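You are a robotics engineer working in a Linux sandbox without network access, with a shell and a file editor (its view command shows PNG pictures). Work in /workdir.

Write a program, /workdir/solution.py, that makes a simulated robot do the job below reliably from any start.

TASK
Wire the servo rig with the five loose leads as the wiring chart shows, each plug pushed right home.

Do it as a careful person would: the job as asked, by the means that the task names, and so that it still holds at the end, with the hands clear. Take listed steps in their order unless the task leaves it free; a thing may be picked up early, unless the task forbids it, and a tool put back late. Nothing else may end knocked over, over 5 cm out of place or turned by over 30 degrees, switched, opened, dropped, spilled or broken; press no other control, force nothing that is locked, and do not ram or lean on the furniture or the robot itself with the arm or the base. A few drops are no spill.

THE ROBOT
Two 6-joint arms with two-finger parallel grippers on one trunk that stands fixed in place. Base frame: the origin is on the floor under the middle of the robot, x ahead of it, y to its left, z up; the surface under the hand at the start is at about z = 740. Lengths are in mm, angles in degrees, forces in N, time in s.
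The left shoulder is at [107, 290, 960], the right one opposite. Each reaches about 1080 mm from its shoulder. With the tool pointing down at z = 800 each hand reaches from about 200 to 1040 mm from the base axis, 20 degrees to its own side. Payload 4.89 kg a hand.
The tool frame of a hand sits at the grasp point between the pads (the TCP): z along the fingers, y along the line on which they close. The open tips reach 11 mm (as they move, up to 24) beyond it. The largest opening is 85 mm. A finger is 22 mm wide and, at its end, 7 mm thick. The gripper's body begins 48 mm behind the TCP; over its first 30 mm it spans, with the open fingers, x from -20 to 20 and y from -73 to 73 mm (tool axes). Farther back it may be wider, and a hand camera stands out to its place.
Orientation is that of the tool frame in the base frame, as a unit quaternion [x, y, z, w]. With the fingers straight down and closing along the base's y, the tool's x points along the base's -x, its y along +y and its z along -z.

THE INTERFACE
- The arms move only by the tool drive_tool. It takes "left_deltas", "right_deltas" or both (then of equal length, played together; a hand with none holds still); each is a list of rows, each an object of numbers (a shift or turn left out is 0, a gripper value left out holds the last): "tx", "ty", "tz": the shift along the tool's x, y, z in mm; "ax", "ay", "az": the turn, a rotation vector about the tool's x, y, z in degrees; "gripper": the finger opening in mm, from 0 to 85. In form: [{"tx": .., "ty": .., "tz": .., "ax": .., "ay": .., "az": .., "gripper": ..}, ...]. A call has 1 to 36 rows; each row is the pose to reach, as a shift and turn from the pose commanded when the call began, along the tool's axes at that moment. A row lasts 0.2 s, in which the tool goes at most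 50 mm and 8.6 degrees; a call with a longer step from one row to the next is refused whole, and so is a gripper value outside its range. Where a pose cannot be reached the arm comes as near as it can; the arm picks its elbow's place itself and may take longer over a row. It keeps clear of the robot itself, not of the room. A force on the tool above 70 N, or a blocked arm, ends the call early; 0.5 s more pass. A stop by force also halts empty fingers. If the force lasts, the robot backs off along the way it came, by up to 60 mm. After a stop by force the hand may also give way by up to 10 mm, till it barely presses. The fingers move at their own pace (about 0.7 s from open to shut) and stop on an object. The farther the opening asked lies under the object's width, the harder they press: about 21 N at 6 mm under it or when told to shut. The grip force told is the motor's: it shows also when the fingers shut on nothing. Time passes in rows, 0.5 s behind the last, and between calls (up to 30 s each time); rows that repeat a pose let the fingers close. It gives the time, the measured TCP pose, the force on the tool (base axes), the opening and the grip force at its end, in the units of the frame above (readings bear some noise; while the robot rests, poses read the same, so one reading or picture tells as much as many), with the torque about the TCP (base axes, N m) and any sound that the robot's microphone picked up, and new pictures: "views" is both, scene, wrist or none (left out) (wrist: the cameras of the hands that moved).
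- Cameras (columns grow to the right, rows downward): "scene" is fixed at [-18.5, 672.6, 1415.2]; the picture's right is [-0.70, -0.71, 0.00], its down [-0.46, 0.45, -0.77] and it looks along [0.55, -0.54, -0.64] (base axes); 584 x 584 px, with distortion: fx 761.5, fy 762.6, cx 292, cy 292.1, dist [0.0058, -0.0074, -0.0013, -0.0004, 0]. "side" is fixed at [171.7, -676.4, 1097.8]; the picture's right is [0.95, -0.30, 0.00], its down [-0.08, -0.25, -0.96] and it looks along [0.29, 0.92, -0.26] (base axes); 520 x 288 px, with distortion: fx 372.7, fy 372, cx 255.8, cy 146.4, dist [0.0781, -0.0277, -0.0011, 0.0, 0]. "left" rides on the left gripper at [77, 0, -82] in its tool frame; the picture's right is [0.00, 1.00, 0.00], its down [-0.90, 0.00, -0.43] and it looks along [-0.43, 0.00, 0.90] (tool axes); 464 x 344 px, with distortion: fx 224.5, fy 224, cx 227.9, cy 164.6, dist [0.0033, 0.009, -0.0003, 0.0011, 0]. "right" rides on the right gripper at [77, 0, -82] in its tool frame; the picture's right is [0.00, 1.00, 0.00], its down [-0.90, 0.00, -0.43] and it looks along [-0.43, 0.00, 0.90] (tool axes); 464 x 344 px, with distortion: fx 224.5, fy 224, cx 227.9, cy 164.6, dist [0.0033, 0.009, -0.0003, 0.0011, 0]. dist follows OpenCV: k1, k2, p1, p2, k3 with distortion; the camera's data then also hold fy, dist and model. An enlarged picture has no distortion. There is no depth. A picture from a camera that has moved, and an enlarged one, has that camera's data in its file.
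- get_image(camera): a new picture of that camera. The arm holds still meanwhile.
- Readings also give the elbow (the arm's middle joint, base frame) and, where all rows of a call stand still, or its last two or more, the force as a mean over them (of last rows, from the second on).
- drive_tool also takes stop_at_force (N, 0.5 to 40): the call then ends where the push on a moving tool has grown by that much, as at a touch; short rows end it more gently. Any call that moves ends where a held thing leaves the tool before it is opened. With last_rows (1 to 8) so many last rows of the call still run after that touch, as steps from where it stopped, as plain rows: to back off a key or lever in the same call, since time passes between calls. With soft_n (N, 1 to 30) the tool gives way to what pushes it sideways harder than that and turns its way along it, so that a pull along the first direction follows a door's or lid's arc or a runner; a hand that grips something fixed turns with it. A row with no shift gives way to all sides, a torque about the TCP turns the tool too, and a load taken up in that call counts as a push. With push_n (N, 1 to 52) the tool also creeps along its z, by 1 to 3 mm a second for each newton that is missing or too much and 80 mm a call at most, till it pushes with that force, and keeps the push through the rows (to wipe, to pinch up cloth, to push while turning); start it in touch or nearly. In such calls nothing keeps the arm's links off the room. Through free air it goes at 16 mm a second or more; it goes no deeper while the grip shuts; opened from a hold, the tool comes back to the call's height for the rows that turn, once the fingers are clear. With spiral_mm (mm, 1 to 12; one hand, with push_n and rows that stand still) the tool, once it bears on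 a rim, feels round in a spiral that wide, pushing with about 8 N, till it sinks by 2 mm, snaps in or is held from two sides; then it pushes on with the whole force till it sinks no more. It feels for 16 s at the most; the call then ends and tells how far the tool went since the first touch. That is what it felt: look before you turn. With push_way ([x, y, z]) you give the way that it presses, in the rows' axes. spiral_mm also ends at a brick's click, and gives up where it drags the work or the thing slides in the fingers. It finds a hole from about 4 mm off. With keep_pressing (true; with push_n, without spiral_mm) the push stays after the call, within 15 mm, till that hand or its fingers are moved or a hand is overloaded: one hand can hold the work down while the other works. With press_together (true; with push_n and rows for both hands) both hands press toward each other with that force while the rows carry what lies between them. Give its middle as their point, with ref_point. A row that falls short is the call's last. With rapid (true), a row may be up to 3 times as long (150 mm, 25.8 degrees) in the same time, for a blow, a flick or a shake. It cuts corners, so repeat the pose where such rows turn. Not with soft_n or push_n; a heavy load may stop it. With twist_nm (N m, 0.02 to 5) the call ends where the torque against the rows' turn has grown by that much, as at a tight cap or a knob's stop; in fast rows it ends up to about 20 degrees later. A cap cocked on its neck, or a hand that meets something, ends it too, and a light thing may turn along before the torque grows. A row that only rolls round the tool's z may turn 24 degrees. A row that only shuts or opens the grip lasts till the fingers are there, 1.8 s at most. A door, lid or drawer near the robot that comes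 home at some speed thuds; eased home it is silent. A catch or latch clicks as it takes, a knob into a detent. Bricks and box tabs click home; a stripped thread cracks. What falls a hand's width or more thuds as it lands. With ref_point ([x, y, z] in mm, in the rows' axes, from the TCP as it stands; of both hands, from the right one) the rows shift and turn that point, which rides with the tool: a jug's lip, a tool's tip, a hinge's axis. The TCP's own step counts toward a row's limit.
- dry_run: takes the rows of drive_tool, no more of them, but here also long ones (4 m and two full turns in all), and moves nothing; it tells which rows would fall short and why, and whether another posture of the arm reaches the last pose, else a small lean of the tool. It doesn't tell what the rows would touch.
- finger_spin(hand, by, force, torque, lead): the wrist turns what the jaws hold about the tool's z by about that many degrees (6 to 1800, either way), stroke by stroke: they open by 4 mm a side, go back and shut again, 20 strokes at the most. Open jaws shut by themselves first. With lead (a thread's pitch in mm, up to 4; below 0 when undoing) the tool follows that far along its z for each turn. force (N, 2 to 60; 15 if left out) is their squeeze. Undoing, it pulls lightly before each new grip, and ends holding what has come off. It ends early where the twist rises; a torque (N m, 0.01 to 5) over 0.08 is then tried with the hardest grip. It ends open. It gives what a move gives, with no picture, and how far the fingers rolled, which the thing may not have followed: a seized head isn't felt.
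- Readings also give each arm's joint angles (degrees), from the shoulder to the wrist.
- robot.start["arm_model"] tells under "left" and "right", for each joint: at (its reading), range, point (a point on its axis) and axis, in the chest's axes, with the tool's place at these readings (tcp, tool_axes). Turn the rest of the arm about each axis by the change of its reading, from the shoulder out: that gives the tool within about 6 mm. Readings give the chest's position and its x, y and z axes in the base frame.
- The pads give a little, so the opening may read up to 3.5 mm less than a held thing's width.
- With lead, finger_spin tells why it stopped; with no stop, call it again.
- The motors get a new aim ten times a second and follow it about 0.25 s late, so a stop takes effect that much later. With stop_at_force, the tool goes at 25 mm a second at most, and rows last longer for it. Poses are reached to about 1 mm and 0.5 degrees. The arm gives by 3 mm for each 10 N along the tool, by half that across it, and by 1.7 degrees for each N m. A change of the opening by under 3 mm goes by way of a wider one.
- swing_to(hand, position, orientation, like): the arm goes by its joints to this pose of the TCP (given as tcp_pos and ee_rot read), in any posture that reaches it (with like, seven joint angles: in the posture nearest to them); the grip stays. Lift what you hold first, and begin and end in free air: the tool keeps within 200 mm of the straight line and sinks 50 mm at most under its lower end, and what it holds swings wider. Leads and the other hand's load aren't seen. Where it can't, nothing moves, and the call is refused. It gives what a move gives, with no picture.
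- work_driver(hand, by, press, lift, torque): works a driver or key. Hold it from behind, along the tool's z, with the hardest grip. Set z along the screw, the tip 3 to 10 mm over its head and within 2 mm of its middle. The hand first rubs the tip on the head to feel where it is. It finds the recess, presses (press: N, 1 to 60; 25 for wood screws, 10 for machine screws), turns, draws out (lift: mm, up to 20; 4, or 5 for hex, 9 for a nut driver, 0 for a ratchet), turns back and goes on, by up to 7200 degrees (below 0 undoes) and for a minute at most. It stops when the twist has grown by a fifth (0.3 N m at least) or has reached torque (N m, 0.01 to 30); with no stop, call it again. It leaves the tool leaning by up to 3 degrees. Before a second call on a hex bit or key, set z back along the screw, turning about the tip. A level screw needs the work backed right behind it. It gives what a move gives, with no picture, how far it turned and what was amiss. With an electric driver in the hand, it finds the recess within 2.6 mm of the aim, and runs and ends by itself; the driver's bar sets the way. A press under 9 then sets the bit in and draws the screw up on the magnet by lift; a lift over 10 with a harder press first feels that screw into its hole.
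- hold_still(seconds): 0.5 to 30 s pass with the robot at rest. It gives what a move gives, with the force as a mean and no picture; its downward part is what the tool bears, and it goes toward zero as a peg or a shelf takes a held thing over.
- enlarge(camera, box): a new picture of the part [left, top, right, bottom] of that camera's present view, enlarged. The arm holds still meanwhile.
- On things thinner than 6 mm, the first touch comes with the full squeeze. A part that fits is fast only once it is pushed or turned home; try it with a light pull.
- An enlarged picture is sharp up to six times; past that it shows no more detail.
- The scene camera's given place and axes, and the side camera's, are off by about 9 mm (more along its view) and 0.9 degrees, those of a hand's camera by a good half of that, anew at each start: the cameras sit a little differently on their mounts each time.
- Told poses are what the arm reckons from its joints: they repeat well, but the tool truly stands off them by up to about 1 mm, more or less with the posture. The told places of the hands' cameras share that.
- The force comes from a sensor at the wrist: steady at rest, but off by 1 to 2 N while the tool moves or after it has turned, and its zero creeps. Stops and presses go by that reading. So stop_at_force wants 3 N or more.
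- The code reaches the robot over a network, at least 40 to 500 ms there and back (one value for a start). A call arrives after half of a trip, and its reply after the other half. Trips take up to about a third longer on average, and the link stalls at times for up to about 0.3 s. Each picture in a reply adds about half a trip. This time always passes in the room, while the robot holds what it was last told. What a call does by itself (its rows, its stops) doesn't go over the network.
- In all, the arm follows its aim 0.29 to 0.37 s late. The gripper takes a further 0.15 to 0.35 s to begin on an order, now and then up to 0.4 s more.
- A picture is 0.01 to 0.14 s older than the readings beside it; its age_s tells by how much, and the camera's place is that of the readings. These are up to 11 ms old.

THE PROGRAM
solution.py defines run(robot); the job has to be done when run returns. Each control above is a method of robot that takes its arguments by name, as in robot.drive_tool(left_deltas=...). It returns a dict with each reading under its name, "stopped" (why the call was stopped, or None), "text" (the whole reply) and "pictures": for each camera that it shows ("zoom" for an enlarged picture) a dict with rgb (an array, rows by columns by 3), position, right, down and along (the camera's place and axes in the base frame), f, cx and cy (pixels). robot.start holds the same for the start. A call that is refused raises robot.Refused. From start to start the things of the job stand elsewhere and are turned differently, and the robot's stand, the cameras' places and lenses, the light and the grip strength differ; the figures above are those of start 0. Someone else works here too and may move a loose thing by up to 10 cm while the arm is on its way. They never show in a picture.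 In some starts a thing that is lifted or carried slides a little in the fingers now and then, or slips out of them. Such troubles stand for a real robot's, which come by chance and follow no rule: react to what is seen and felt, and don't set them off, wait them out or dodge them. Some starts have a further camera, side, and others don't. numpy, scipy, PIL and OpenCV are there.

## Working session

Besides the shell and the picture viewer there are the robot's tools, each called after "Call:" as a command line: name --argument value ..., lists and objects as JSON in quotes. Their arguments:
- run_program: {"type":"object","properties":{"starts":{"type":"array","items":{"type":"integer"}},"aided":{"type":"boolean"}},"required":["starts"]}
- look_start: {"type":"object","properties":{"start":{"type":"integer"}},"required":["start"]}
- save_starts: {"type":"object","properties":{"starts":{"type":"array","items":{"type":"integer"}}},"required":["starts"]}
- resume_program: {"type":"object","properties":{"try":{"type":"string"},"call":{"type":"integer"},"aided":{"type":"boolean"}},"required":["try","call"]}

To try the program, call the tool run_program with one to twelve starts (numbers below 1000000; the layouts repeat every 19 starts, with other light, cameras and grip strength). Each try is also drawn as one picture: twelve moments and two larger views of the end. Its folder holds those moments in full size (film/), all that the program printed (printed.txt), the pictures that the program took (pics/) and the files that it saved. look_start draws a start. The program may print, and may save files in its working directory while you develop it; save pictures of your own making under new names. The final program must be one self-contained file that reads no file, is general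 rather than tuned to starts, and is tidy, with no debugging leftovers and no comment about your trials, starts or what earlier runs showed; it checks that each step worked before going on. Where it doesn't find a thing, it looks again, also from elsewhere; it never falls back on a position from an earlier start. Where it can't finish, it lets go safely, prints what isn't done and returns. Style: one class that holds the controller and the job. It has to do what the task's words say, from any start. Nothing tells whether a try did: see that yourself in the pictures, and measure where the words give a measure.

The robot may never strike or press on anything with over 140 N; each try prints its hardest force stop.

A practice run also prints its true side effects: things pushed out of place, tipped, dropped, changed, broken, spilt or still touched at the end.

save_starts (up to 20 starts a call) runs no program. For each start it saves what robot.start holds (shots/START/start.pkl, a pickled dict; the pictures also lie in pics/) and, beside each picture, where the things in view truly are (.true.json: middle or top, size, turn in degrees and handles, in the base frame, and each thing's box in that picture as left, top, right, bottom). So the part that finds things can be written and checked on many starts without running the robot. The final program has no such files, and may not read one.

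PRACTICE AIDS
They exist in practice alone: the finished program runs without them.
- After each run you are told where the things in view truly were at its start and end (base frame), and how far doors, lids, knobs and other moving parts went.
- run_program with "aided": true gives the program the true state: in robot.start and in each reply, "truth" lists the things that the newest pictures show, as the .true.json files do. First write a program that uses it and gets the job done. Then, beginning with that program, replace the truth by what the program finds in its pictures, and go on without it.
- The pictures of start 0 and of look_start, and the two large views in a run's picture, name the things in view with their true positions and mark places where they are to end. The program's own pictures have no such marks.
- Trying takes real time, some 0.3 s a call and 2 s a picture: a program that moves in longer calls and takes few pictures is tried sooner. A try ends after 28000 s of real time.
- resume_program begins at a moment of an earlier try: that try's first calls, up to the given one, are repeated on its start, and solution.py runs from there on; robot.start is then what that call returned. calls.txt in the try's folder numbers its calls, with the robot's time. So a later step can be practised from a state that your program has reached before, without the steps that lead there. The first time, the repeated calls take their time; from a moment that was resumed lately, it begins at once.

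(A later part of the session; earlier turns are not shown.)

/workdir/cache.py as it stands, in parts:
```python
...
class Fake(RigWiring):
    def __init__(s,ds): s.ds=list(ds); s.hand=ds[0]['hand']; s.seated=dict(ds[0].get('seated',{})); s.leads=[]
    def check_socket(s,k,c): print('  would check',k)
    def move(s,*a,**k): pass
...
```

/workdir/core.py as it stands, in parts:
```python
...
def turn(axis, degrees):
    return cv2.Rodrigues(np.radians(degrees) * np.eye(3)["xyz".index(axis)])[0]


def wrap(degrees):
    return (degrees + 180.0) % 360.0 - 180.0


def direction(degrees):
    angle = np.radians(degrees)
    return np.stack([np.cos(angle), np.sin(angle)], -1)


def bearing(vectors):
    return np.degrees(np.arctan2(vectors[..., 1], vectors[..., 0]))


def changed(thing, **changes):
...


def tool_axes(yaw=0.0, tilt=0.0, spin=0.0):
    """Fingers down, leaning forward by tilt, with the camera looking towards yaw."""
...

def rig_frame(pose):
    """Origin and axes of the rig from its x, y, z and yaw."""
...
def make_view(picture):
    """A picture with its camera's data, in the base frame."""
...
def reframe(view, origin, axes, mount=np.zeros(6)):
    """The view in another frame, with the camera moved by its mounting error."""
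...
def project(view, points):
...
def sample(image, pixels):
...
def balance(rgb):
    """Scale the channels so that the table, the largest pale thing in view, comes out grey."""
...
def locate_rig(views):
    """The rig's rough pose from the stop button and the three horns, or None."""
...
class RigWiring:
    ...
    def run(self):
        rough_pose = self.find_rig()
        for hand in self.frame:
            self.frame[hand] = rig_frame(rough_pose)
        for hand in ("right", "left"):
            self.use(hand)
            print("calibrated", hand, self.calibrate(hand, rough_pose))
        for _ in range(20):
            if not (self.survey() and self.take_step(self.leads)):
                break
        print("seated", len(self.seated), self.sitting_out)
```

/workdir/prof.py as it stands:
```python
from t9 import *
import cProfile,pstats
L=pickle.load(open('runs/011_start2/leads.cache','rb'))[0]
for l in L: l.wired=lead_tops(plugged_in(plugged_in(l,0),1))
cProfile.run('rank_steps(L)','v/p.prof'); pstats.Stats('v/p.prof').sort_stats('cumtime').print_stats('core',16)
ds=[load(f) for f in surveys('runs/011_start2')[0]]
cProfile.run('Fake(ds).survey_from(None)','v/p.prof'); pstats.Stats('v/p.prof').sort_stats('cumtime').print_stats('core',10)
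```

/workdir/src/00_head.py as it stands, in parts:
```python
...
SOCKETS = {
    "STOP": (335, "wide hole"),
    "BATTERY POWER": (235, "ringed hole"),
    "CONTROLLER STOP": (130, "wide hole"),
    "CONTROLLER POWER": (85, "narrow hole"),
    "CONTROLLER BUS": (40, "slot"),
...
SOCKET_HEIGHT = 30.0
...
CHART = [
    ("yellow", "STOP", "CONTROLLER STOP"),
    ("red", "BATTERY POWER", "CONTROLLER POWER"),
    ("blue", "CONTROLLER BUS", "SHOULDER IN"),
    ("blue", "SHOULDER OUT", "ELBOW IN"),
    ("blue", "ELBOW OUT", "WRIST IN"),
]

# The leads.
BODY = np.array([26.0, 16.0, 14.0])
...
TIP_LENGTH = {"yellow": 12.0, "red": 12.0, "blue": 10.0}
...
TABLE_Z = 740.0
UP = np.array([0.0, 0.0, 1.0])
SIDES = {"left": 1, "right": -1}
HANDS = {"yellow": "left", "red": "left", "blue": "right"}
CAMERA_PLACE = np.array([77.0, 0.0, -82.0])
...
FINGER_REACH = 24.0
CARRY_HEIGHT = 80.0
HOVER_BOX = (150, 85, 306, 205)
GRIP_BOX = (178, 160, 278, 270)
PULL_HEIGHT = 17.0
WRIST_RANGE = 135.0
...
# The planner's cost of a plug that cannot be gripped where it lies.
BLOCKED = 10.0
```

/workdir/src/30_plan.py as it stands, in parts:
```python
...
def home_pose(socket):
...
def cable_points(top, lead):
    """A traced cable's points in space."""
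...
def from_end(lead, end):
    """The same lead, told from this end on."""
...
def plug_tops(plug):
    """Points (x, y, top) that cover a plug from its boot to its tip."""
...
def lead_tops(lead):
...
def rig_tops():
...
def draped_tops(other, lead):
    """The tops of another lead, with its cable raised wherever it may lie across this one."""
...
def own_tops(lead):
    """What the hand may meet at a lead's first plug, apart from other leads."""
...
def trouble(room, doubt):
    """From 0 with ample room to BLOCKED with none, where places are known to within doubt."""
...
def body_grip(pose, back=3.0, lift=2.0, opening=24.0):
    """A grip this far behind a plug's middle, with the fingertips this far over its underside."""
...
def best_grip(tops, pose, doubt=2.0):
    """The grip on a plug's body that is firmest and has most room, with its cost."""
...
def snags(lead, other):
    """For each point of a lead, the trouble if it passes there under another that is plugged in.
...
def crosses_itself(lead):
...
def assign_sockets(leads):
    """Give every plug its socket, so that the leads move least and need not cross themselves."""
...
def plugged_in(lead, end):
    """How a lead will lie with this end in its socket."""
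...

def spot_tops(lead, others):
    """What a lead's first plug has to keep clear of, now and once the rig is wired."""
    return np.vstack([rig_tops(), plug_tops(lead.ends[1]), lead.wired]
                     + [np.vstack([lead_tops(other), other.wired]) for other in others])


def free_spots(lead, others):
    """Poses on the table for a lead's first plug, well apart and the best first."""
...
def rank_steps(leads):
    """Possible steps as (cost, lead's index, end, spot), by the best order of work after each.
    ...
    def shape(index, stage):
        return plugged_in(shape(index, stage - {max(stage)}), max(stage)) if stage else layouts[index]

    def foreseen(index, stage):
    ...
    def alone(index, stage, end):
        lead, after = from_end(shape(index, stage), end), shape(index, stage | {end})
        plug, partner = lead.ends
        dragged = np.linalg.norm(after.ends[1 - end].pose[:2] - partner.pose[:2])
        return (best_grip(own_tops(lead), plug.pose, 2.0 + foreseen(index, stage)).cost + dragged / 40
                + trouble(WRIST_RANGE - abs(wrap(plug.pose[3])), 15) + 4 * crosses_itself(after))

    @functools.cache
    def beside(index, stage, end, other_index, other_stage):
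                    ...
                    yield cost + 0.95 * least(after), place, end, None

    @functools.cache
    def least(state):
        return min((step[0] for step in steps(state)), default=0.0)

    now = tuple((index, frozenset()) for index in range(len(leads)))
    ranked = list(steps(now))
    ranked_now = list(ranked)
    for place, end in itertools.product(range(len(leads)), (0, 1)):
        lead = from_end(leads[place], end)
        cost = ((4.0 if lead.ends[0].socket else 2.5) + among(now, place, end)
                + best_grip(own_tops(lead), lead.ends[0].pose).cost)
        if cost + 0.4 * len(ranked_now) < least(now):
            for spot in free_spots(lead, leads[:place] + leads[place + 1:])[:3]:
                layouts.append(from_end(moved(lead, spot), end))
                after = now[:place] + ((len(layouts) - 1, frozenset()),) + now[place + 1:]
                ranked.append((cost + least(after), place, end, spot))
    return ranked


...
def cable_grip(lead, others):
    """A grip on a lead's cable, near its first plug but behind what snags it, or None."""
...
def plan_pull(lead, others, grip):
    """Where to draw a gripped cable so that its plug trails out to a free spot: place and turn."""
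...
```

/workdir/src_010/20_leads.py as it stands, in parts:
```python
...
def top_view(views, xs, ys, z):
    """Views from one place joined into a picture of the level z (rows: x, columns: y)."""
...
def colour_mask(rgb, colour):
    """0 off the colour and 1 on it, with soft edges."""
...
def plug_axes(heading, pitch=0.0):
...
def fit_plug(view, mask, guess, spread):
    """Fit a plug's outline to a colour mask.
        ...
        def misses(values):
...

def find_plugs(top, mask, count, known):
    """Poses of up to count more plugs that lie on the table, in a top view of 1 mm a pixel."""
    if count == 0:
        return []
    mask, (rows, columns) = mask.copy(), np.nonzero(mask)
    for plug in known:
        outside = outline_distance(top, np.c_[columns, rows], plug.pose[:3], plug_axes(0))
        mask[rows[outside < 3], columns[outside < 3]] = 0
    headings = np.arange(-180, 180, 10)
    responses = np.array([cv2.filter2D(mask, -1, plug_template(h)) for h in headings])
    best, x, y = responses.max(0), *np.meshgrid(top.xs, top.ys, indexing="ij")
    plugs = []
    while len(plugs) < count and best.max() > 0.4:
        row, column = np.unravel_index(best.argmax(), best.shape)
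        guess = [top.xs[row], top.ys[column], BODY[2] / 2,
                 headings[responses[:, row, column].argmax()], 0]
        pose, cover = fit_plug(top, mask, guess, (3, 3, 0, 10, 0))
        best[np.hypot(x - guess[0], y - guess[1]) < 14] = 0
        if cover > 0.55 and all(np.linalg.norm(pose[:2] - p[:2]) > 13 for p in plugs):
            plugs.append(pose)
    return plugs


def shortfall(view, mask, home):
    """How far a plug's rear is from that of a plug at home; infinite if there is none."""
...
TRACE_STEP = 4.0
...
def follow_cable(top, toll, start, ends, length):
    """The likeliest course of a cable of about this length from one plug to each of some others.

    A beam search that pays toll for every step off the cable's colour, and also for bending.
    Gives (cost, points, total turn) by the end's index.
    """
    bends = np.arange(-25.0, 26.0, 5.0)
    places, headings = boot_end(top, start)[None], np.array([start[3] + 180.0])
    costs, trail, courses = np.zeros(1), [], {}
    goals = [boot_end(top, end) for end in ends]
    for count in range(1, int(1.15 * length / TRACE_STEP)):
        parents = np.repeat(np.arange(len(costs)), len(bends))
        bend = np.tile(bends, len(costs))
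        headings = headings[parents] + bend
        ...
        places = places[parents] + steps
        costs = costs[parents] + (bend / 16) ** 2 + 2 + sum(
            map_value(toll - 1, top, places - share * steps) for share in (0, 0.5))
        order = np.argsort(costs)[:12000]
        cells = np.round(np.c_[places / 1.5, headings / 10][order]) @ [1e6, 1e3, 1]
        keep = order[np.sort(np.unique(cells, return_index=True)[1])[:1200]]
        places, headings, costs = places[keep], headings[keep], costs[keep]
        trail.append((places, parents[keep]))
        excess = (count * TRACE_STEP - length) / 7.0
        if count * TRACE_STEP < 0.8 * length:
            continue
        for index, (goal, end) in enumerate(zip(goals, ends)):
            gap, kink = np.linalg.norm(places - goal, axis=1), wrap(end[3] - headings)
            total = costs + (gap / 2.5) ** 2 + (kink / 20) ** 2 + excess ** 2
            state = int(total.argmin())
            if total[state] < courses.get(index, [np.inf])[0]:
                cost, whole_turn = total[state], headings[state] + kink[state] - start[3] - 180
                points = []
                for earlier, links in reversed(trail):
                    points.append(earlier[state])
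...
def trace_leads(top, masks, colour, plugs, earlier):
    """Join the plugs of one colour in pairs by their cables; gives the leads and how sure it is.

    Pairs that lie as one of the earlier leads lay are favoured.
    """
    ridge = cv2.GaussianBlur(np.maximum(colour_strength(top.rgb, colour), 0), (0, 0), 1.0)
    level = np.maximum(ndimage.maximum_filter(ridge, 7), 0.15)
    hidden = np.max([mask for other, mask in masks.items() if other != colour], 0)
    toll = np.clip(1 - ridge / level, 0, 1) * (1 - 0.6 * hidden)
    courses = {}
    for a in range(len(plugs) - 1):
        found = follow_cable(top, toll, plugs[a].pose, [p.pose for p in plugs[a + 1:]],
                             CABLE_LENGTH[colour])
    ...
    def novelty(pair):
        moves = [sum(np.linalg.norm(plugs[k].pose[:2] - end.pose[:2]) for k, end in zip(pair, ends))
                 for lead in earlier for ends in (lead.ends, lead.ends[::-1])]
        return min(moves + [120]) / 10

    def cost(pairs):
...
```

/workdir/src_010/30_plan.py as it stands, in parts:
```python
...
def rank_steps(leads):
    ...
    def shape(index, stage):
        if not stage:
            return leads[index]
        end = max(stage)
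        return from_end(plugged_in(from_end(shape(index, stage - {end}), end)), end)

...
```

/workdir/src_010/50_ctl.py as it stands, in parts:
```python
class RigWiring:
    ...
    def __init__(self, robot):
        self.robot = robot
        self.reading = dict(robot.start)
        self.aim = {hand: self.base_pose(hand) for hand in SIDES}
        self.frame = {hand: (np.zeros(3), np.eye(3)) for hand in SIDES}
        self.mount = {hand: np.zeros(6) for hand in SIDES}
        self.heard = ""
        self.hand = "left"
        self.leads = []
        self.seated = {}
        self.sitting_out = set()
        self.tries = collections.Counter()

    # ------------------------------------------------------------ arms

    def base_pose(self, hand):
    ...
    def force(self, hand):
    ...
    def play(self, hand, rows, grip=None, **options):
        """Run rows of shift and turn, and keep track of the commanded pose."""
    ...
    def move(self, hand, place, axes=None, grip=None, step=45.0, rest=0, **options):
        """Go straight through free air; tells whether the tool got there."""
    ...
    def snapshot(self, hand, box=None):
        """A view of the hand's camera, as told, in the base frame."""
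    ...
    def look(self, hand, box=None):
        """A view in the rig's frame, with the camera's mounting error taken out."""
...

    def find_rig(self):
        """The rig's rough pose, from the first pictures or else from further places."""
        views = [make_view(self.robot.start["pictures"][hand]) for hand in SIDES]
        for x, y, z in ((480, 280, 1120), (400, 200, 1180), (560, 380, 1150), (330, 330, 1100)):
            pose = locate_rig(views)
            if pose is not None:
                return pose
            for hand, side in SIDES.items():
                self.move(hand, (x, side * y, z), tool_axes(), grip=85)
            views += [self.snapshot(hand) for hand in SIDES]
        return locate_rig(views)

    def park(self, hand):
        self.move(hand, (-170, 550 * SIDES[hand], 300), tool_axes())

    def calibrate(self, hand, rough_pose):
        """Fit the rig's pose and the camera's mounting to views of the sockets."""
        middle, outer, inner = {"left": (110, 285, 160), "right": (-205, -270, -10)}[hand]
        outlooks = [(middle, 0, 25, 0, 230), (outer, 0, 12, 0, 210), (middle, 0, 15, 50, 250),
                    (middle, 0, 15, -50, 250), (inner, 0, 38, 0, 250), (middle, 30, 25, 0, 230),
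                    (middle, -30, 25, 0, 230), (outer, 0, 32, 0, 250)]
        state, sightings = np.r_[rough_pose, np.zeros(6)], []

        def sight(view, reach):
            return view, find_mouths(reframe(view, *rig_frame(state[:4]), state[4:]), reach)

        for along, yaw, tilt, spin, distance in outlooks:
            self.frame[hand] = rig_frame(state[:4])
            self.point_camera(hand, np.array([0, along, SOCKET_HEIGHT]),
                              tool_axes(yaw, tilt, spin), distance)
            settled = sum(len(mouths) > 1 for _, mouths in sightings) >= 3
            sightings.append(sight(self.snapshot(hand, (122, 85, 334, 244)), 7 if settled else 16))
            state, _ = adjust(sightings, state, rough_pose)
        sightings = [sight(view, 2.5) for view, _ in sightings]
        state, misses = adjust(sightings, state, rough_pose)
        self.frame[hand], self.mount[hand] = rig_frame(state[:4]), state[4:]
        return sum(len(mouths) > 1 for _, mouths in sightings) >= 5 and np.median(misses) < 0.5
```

```bash
cd /workdir && python3 - <<'E'
s=open('src/20_leads.py').read()
s=s.replace('''def find_plugs(top, mask, count, known):
    """Poses of up to count more plugs that lie on the table, in a top view of 1 mm a pixel."""
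    if count == 0:
        return []
    mask, (rows, columns) = mask.copy(), np.nonzero(mask)
    for plug in known:
''','''def find_plugs(top, mask, count, known):
    """Poses of up to count more plugs that lie on the table, in a top view of 1 mm a pixel.

    Where a cable of another colour may hide a part of a plug, the mask counts half.
    """
    if count == 0:
        return []
    colourful = np.ptp(top.rgb, axis=-1) > 0.3 * (top.rgb.max(-1) + 25)
    beside = ndimage.maximum_filter(mask, 13) * colourful * (top.xs[:, None] < -8)
    mask = np.maximum(mask, 0.5 * beside).astype(np.float32)
    rows, columns = np.nonzero(mask)
    for plug in known:
''')
s=s.replace('''        excess = (count * TRACE_STEP - length) / 7.0
        if count * TRACE_STEP < 0.8 * length:
            continue
''','''        if count * TRACE_STEP < 0.6 * length:
            continue
        excess = max((count * TRACE_STEP - length) / 7.0, -6.0)
''')
s=s.replace('''    A beam search that pays toll for every step off the cable's colour, and also for bending.
''','''    A beam search that pays toll for every step off the cable's colour, and also for bending.
    A course may be short of the length, at a price, as it passes over a tight kink.
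''')
s=s.replace('''    Pairs that lie as one of the earlier leads lay are favoured.
''','''    Pairs that lie as one of the earlier leads lay are favoured, the more so once plugged in.
''')
s=s.replace('''        return min(moves + [120]) / 10
''','''        return min(moves + [120]) / (3 if all(plugs[k].socket for k in pair) else 10)
''')
open('src/20_leads.py','w').write(s)

s=open('src/30_plan.py').read()
s=s.replace("    ranked_now = list(ranked)\n","    loose = len(ranked)\n").replace("0.4 * len(ranked_now)","0.4 * loose")
s=s.replace('''        return plugged_in(shape(index, stage - {max(stage)}), max(stage)) if stage else layouts[index]
''','''        if not stage:
            return layouts[index]
        return plugged_in(shape(index, stage - {max(stage)}), max(stage))
''')
s=s.replace('''        return (best_grip(own_tops(lead), plug.pose, 2.0 + foreseen(index, stage)).cost + dragged / 40
                + trouble(WRIST_RANGE - abs(wrap(plug.pose[3])), 15) + 4 * crosses_itself(after))
''','''        return (best_grip(own_tops(lead), plug.pose, 2.0 + foreseen(index, stage)).cost
                + trouble(WRIST_RANGE - abs(wrap(plug.pose[3])), 15) + dragged / 40
                + 6 * crosses_itself(after))
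''')
s=s.replace('''                ranked.append((cost + least(after), place, end, spot))''','''                ranked.append((cost + 6 * crosses_itself(layouts[-1]) + least(after),
                               place, end, spot))''')
s=s.replace('''def spot_tops(lead, others):
    """What a lead's first plug has to keep clear of, now and once the rig is wired."""
    return np.vstack([rig_tops(), plug_tops(lead.ends[1]), lead.wired]
                     + [np.vstack([lead_tops(other), other.wired]) for other in others])
''','''def spot_tops(lead, others):
    """What a lead's first plug has to keep clear of, now and once the rig is wired."""
    leads = others + [each.wired for each in others + [lead]]
    return np.vstack([rig_tops(), plug_tops(lead.ends[1])] + [lead_tops(each) for each in leads])
''')
open('src/30_plan.py','w').write(s)

s=open('src/50_ctl.py').read()
s=s.replace('''        self.tries = collections.Counter()
''','''        self.tries = collections.Counter()
        self.misses = collections.Counter()
''')
a=s.index("    def find_rig(self):"); b=s.index("    def calibrate(self")
s=s[:a]+'''    def park(self, hand):
        self.move(hand, (-170, 550 * SIDES[hand], 300), tool_axes())

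    def use(self, hand):
        """Bring a hand into play and put the other one out of its way."""
        if self.hand != hand:
            self.park(self.hand)
            self.hand = hand

    def find_rig(self):
        """Find the rig and calibrate both hands on it, from further places if need be."""
        views = [make_view(self.robot.start["pictures"][hand]) for hand in SIDES]
        for x, y, z in ((480, 280, 1120), (400, 200, 1180), (560, 380, 1150), (330, 330, 1100)) * 2:
            rough_pose = locate_rig(views)
            if rough_pose is not None:
                self.frame = {hand: rig_frame(rough_pose) for hand in SIDES}
                if self.calibrate("right", rough_pose) and self.calibrate("left", rough_pose):
                    return True
                self.park(self.hand)
                self.frame, views = {hand: BASE_FRAME for hand in SIDES}, []
            for hand, side in SIDES.items():
                self.move(hand, (x, side * y, z), tool_axes(), grip=85)
            views += [self.snapshot(hand) for hand in SIDES]
        return False

'''+s[b:]
s=s.replace("self.frame = {hand: (np.zeros(3), np.eye(3)) for hand in SIDES}","self.frame = {hand: BASE_FRAME for hand in SIDES}")
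s=s.replace('''        for along, yaw, tilt, spin, distance in outlooks:
''','''        self.use(hand)
        for along, yaw, tilt, spin, distance in outlooks:
''')
open('src/50_ctl.py','w').write(s)
s=open('src/00_head.py').read()
s=s.replace("UP = np.array([0.0, 0.0, 1.0])\n","UP = np.array([0.0, 0.0, 1.0])\nBASE_FRAME = (np.zeros(3), np.eye(3))\n")
s=s.replace("BLOCKED = 10.0\n","BLOCKED = 10.0\nMOST_STEPS = 45\n")
open('src/00_head.py','w').write(s)
E
cat > src/60_job.py <<'E'

    # ------------------------------------------------------------ surveying

    def survey_from(self, outlook):
        """The leads that one outlook shows, and how sure that is."""
        self.move(self.hand, outlook, tool_axes(), rest=1)
        views = [self.look(self.hand, box) for box in ((0, 14, 248, 200), (216, 14, 464, 200))]
        top = top_view(views, np.arange(-400.0, 30), np.arange(-520.0, 520), 4.0)
        masks = {colour: colour_mask(top.rgb, colour) * (top.xs[:, None] < -2) for colour in HANDS}
        for socket, colour in list(self.seated.items()):
            if shortfall(top, masks[colour], home_pose(socket)) > 4.5:
                self.check_socket(socket)
        leads, sureness = [], np.inf
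        for colour, mask in masks.items():
            count = 2 * sum(row[0] == colour for row in CHART)
            plugs = [SimpleNamespace(colour=colour, pose=home_pose(socket), socket=socket)
                     for socket in self.seated if self.seated[socket] == colour]
            plugs += [SimpleNamespace(colour=colour, pose=pose, socket=None)
                      for pose in find_plugs(top, mask, count - len(plugs), plugs)]
            if len(plugs) == count:
                earlier = [lead for lead in self.leads if lead.colour == colour]
                found, margin = trace_leads(top, masks, colour, plugs, earlier)
                unwired = [lead for lead in found if not all(end.socket for end in lead.ends)]
                sureness = min([sureness, margin] + [90 - lead.cost for lead in unwired])
                if margin < 25 or max(l.cost for l in found) > 60: print("survey:", colour, "margin", round(min(margin, 999)), [round(l.cost) for l in found])  #D
                leads += found
            else: print("survey:", colour, len(plugs), "plugs")  #D
        assign_sockets(leads)
        for lead in leads:
            lead.points = cable_points(top, lead)
            lead.wired = plugged_in(plugged_in(lead, 0), 1)
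        return leads, sureness

    def survey(self):
        """Find the leads, from more outlooks while some are missing or in doubt."""
        findings = []
        for outlook in ((-213, 0, 398), (-190, 130, 420), (-190, -130, 420), (-260, 0, 450)):
            leads, sureness = self.survey_from(outlook)
            findings.append((len(leads), sureness, leads))
            if len(leads) == len(CHART) and sureness > 12:
                break
        self.leads = max(findings, key=lambda finding: finding[:2])[2]

    def check_socket(self, socket):
        """Look closely at a socket and note whether its plug is home, sits out or is gone."""
        home, colour = home_pose(socket), SOCKET_COLOURS[socket]
        self.use(HANDS[colour])
        self.move(self.hand, home[:3] + [-3, 0, 88], tool_axes(), step=30)
        view = self.look(self.hand, HOVER_BOX)
        out = shortfall(view, colour_mask(balance(view.rgb), colour), home)
        print("  check", socket, round(out, 1))  #D
        self.seated.pop(socket, None)
        self.sitting_out.discard(socket)
        if out < 9:
            self.seated[socket] = colour
            if out > 1.6:
                self.sitting_out.add(socket)

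    # ------------------------------------------------------------ handling a plug

    def width(self):
        return self.reading[self.hand + "_width"]

    def settle(self, place, axes, **options):
        """Go to a pose and take out what the joints' friction leaves of the way."""
        if not self.move(self.hand, place, axes, rest=1, **options):
            return False
        miss = place - self.pose(self.hand)[0]
        if np.linalg.norm(miss) > 0.5:
            self.move(self.hand, place + miss, axes, rest=1)
        return True

    def hover(self, grip):
        """Open the fingers over a grip; gives the view of what lies below them."""
        self.move(self.hand, grip.place + 95 * UP, tool_axes(grip.heading), grip.opening, rest=1)
        view = self.look(self.hand, HOVER_BOX)
        return changed(view, rgb=balance(view.rgb))

    def reach_down(self, grip):
        """Lower the open fingers to a grip; tells whether nothing was in their way."""
        place, axes = grip.place + FINGER_REACH * UP, tool_axes(grip.heading)
        if not self.settle(place + 22 * UP, axes):
            return False
        self.move(self.hand, place, axes, step=4, rest=1, stop_at_force=8)
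        print("  down", np.round(self.pose(self.hand)[0] - place, 1), np.round(self.force(self.hand), 1))  #D
        return self.pose(self.hand)[0][2] < place[2] + 2.5

    def pick(self, plug, grip):
        """Grip a plug; gives where its middle is from the TCP, ahead and up, or None."""
        self.misses[plug.goal] += 1
        view = self.hover(grip)
        pose, cover = fit_plug(view, colour_mask(view.rgb, plug.colour), plug.pose, (3, 3, 0, 8, 0))
        print("  hover", np.round(pose - plug.pose, 1), round(cover, 2))  #D
        if cover < 0.6 or np.linalg.norm(pose[:2] - plug.pose[:2]) > 10:
            return None
        if not self.reach_down(body_grip(pose, grip.back, grip.lift, grip.opening)):
            return None
        width = self.grip(self.hand, 0)
        print("  width", width)  #D
        if not (13 < width < 17.5 or abs(width - np.hypot(*BODY[1:])) < 0.8):
            return None
        self.misses[plug.goal] = 0
        offset = pose[:3] - self.pose(self.hand)[0]
        return np.array([offset[:2] @ direction(pose[3]), 0, offset[2] + (width < 15)])

    def seen_in_hand(self, plug, held):
        """How far ahead of the TCP the held plug's middle appears."""
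        place, tool = self.pose(self.hand)
        view = reframe(self.look(self.hand, GRIP_BOX), place, tool @ tool_axes().T)
        pose, cover = fit_plug(view, colour_mask(view.rgb, plug.colour), np.r_[held, 0, 0],
                               (3, 1, 0, 2, 0))
        return pose[0] if cover > 0.5 else np.nan

    def carry(self, place, heading):
        """Lift the held plug clear of the others and bring the TCP over a place."""
        start, tool = self.pose(self.hand)
        return (self.move(self.hand, (*start[:2], max(start[2], 45)), tool, step=10)
                and self.move(self.hand, (min(start[0], -40), start[1], CARRY_HEIGHT), tool, step=20)
                and self.move(self.hand, (*place[:2], CARRY_HEIGHT), tool_axes(heading), step=25))

    def bring_to_socket(self, plug, held):
        """Carry the held plug to just before its socket; tells whether it is still held as it was."""
        at_first = self.seen_in_hand(plug, held)
        before = home_pose(plug.goal)[:3] - held - [TIP_LENGTH[plug.colour] + 12, 0, 0]
        if not (self.carry(before, 0) and self.settle(before, tool_axes(), step=12)):
            print("  not carried", self.reading["stopped"], self.width())  #D
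            return False
        slide = self.seen_in_hand(plug, held) - at_first
        print("  slide", round(slide, 1), np.round(self.force(self.hand), 1))  #D
        return -1.3 < slide < 2.2

    def insert(self, plug, held):
        """Push the held plug into its socket from just before it; tells whether it went home."""
        hand, axes, tip = self.hand, tool_axes(), TIP_LENGTH[plug.colour]
        home = home_pose(plug.goal)[:3] - held
        origin, frame = self.frame[hand]
        line = (self.aim[hand][0] - origin) @ frame
        self.heard = ""

        def push_to(depth, step):
            self.move(hand, (home[0] + depth, *line[1:]), axes, step=step, rest=1)
            print("  push", depth, np.round(self.pose(hand)[0] - home, 1), np.round(self.force(hand), 1), self.heard)  #D
            return home - self.pose(hand)[0]

        if push_to(7 - tip, 4)[0] > tip - 2.5:
            self.play(hand, [np.zeros(6)] * 3, push_n=16, spiral_mm=5, push_way=[-1, 0, 0])
            self.aim[hand], line = self.base_pose(hand), self.pose(hand)[0]
            print("  spiral", np.round(line - home, 1), self.heard)  #D
            if home[0] - line[0] > tip - 4:
                return False
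        short = push_to(6.5, 3)
        self.move(hand, self.pose(hand)[0] - [0.5, 0, 0], axes, rest=1)
        return short[0] < 2.0 if "snap" in self.heard else np.linalg.norm(short) < 1.2

    def lay_down(self, spot, held):
        """Take the held plug away from the sockets and lower it on a spot, or where it gets to."""
        place, axes = self.pose(self.hand)
        if place[0] > -42 and place[2] > SOCKET_HEIGHT + 10:
            self.move(self.hand, (-48, *place[1:]), axes, step=4)
        print("  lay down at", np.round(spot))  #D
        place = spot[:3] - plug_axes(spot[3]) @ held
        if self.width() > 10 and not self.carry(place, spot[3]):
            place[:2] = np.minimum(self.pose(self.hand)[0][:2], [-45, np.inf])
        if self.width() > 10:
            self.move(self.hand, place + 18 * UP, step=15)
            self.move(self.hand, place + UP, step=4, stop_at_force=6)

    def let_go(self):
        """Open the fingers a little and go straight up."""
        if self.width() < 22:
            self.grip(self.hand, max(self.width() + 8, 14))
        place, axes = self.pose(self.hand)
        self.move(self.hand, (*place[:2], max(place[2], 118)), axes, step=20)

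    def roll_over(self, lead, others, held):
        """Turn a gripped plug that lies on its side: by its round boot, with a lean of the hand."""
        plug, (place, tool) = lead.ends[0], self.pose(self.hand)
        heading = bearing(-tool[:, 0])
        way = np.sign((plug.pose[:2] - lead.points[12, :2]) @ direction(heading + 90))
        spot = next(spot for spot in free_spots(lead, others) if spot[0] < -160)
        print("  roll over", way, np.round(spot))  #D

        def lean(middle, height, yaw, roll, **options):
            axes = turn("z", yaw) @ turn("x", way * roll) @ tool_axes()
            boot = np.r_[middle[:2] - 30 * direction(yaw), height]
            return self.move(self.hand, boot - (FINGER_REACH - 2.5) * axes[:, 2], axes, **options)

        middle = place[:2] + held[0] * direction(heading)
        self.grip(self.hand, 26)
        if (lean(middle, 10, heading, 0, step=8, stop_at_force=8)
                and lean(middle, 9, heading, -20, grip=13, rest=2, stop_at_force=10)
                and 2 < self.grip(self.hand, 0) < 10 and lean(middle, 60, heading, -20, step=10)
                and lean(spot, 60, spot[3], 0, step=20) and lean(spot, 45, spot[3], 56, step=10)):
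            lean(spot, 20, spot[3], 56, step=4, stop_at_force=6)
            self.grip(self.hand, 14)
            self.play(self.hand, [np.array([0, 0, -10.0 * k, 0, 0, 0]) for k in range(1, 5)])

    # ------------------------------------------------------------ the steps

    def plug_in(self, lead, others, grip):
        """Push a lead's first plug home. If it slides in the fingers or sticks, it is laid down."""
        plug = lead.ends[0]
        held = self.pick(plug, grip)
        if held is None:
            return self.let_go()
        if self.width() > 17.5 or self.width() < 15 and "slot" in SOCKETS[plug.goal][1]:
            self.roll_over(lead, others, held)
        elif (plug.socket or self.bring_to_socket(plug, held)) and self.insert(plug, held):
            self.let_go()
            plug.pose = home_pose(plug.goal)
            return self.check_socket(plug.goal)
        elif self.width() > 10:
            self.lay_down(free_spots(lead, others)[0], held)
        return self.let_go()

    def lay_aside(self, lead, grip, spot):
        """Take a lead's first plug from the table, or out of a socket, and lay it on a spot."""
        held = self.pick(lead.ends[0], grip)
        if held is not None:
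            self.lay_down(spot, held)
        self.let_go()

    def draw_out(self, lead, others, grip):
        """Draw a lead's first plug by its cable from where it can't be gripped or lifted."""
        self.misses[lead.ends[0].goal] = 0
        place, rotation = plan_pull(lead, others, grip)
        print("  pull", grip.index, np.round(grip.place), round(grip.heading), "to", np.round(place), round(rotation))  #D
        view = self.hover(grip)
        nearby = lead.points[grip.index - 2:grip.index + 3]
        sideways = np.arange(-6, 6.1, 0.5)[:, None] * np.r_[direction(grip.heading + 90), 0]
        seen = sample(colour_mask(view.rgb, lead.colour), project(view, nearby + sideways[:, None]))
        weight = seen.mean(1) ** 2
        if weight.max() > 0.3:
            grip = changed(grip, place=grip.place + weight @ sideways / weight.sum() + 0.5 * UP)
            if self.reach_down(grip) and 1.5 < self.grip(self.hand, 0) < 5:
                start, axes = self.pose(self.hand)
                level = FINGER_REACH + PULL_HEIGHT
                first = start[:2] + 0.25 * (place - start[:2])
                last = tool_axes(grip.heading + rotation)
                if (self.move(self.hand, (*first, level), axes, step=6)
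                        and self.move(self.hand, (*place, level), last, step=8)):
                    self.move(self.hand, (*place, FINGER_REACH + 4), last, step=4, stop_at_force=6)
            print("  width", self.width())  #D
        self.let_go()

    def choices(self):
        """Steps as (lead's index, end, spot): those that mend a socket, then the cheapest first."""
        leads = self.leads
        for index, end in itertools.product(range(len(leads)), (0, 1)):
            lead, others = from_end(leads[index], end), leads[:index] + leads[index + 1:]
            plug = lead.ends[0]
            if plug.socket and plug.socket != plug.goal:
                yield index, end, free_spots(lead, others)[0]
            elif plug.socket in self.sitting_out and self.tries[plug.goal] < 6:
                yield index, end, None
        steps = [(cost + max(0, self.tries[leads[index].ends[end].goal] - 1), index, end, spot)
                 for cost, index, end, spot in rank_steps(leads)]
        print("  ranked", [(round(float(c), 1), leads[i].ends[e].goal + ">" * (s is not None)) for c, i, e, s in sorted(steps, key=lambda step: step[0])[:3]])  #D
        for step in sorted(steps, key=lambda step: step[0]):
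            yield step[1:]

    def take_step(self):
        """Do the first of the choices that has room; tells whether there was one."""
        for index, end, spot in self.choices():
            lead, others = from_end(self.leads[index], end), self.leads[:index] + self.leads[index + 1:]
            plug = lead.ends[0]
            tops = np.vstack([own_tops(lead)] + [draped_tops(other, lead) for other in others])
            grip = best_grip(tops, plug.pose)
            snag = max((snags(lead, other).max() for other in others), default=0)
            free = (grip.room > -1 and snag < 0.6 * BLOCKED and self.misses[plug.goal] < 2
                    and abs(wrap(plug.pose[3])) < WRIST_RANGE)
            print(round(self.reading["clock"]), plug.goal, ">" * (spot is not None), np.round(plug.pose[[0, 1, 3]]), "grip", grip.back, grip.lift, grip.opening, "room", round(grip.room, 1), "snag", round(snag, 1), "" if free else "NOT FREE")  #D
            pull = None if free or plug.socket else cable_grip(lead, others)
            if free or pull:
                self.use(HANDS[plug.colour])
                self.tries[plug.goal] += 1
                if pull:
                    self.draw_out(lead, others, pull)
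                elif spot is None:
                    self.plug_in(lead, others, grip)
                else:
                    self.lay_aside(lead, grip, spot)
                return True
        return False

    # ------------------------------------------------------------ the job

    def undone(self):
        """The chart's sockets that lack their plug, pushed home."""
        right = {plug.socket for lead in self.leads for plug in lead.ends if plug.socket == plug.goal}
        return [socket for socket in SOCKET_COLOURS
                if socket not in right or socket not in self.seated or socket in self.sitting_out]

    def wire(self):
        """Survey and act in turns, till a close look at every socket finds nothing left to do."""
        idle = 0
        for _ in range(MOST_STEPS):
            self.survey()
            if not self.undone():
                for socket in SOCKET_COLOURS:
                    self.check_socket(socket)
                if not self.undone():
                    return
            elif self.take_step():
                idle = 0
            elif idle == 2:
                return
            else:
                idle += 1
                self.misses.clear()

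    def run(self):
        try:
            if not self.find_rig():
                print("Not done: the rig was not found, and no lead is plugged in.")
                return
            self.wire()
        except self.robot.Refused as refusal:
            print("The robot refused a call:", refusal)
            self.let_go()
        self.park(self.hand)
        undone = self.undone()
        print("Not done: no plug is home in " + ", ".join(undone) + "." if undone
              else "The rig is wired as the chart shows.")
E
python3 - <<'E'
s=open('/workdir/src/00_head.py').read()
s=s.replace('''    ("blue", "ELBOW OUT", "WRIST IN"),
]
''','''    ("blue", "ELBOW OUT", "WRIST IN"),
]
SOCKET_COLOURS = {socket: colour for colour, *sockets in CHART for socket in sockets}
''')
open('/workdir/src/00_head.py','w').write(s)
E
cd /workdir; ./mk.sh; sed -i 's/def check_socket(s,k,c)/def check_socket(s,k)/' cache.py; sed -i 's/l.wired=lead_tops(plugged_in(plugged_in(l,0),1))/l.wired=plugged_in(plugged_in(l,0),1)/' roll.py prof.py; export OMP_NUM_THREADS=1 OPENBLAS_NUM_THREADS=1; python3 t7.py runs/010_start5:5 runs/010_start16:9 runs/010_start16:17
```

```text
yellow out [np.float64(1.7), np.float64(1.1)]
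yellow 2 margin inf [(np.float64(42.7), 388, -180)]
red out [np.float64(1.2)]
red 2 margin inf [(np.float64(39.7), 304, -126)]
blue out [np.float64(1.9), np.float64(1.2)]
blue 6 margin 327.5 [(np.float64(24.7), 320, 180), (np.float64(14.2), 300, 180), (np.float64(17.5), 304, -180)]
yellow out [np.float64(2.2), np.float64(2.7)]
yellow 2 margin inf [(np.float64(33.1), 388, 180)]
red out [np.float64(1.9)]
red 2 margin inf [(np.float64(31.6), 312, 244)]
blue out [np.float64(2.1), np.float64(2.0), np.float64(2.1), np.float64(2.5), np.float64(2.2), np.float64(2.6)]
blue 6 margin 107.6 [(np.float64(26.3), 324, 180), (np.float64(26.1), 324, 180), (np.float64(54.9), 180, 180)]
yellow out [np.float64(1.6), np.float64(1.9)]
yellow 2 margin inf [(np.float64(43.2), 392, 180)]
red out [np.float64(1.7), np.float64(1.9)]
red 2 margin inf [(np.float64(55.3), 196, 180)]
blue out [np.float64(1.9), np.float64(2.2), np.float64(2.2), np.float64(2.0), np.float64(1.7)]
blue 6 margin 1007.2 [(np.float64(27.4), 324, 180), (np.float64(18.1), 316, -173), (np.float64(55.5), 180, 180)]
```

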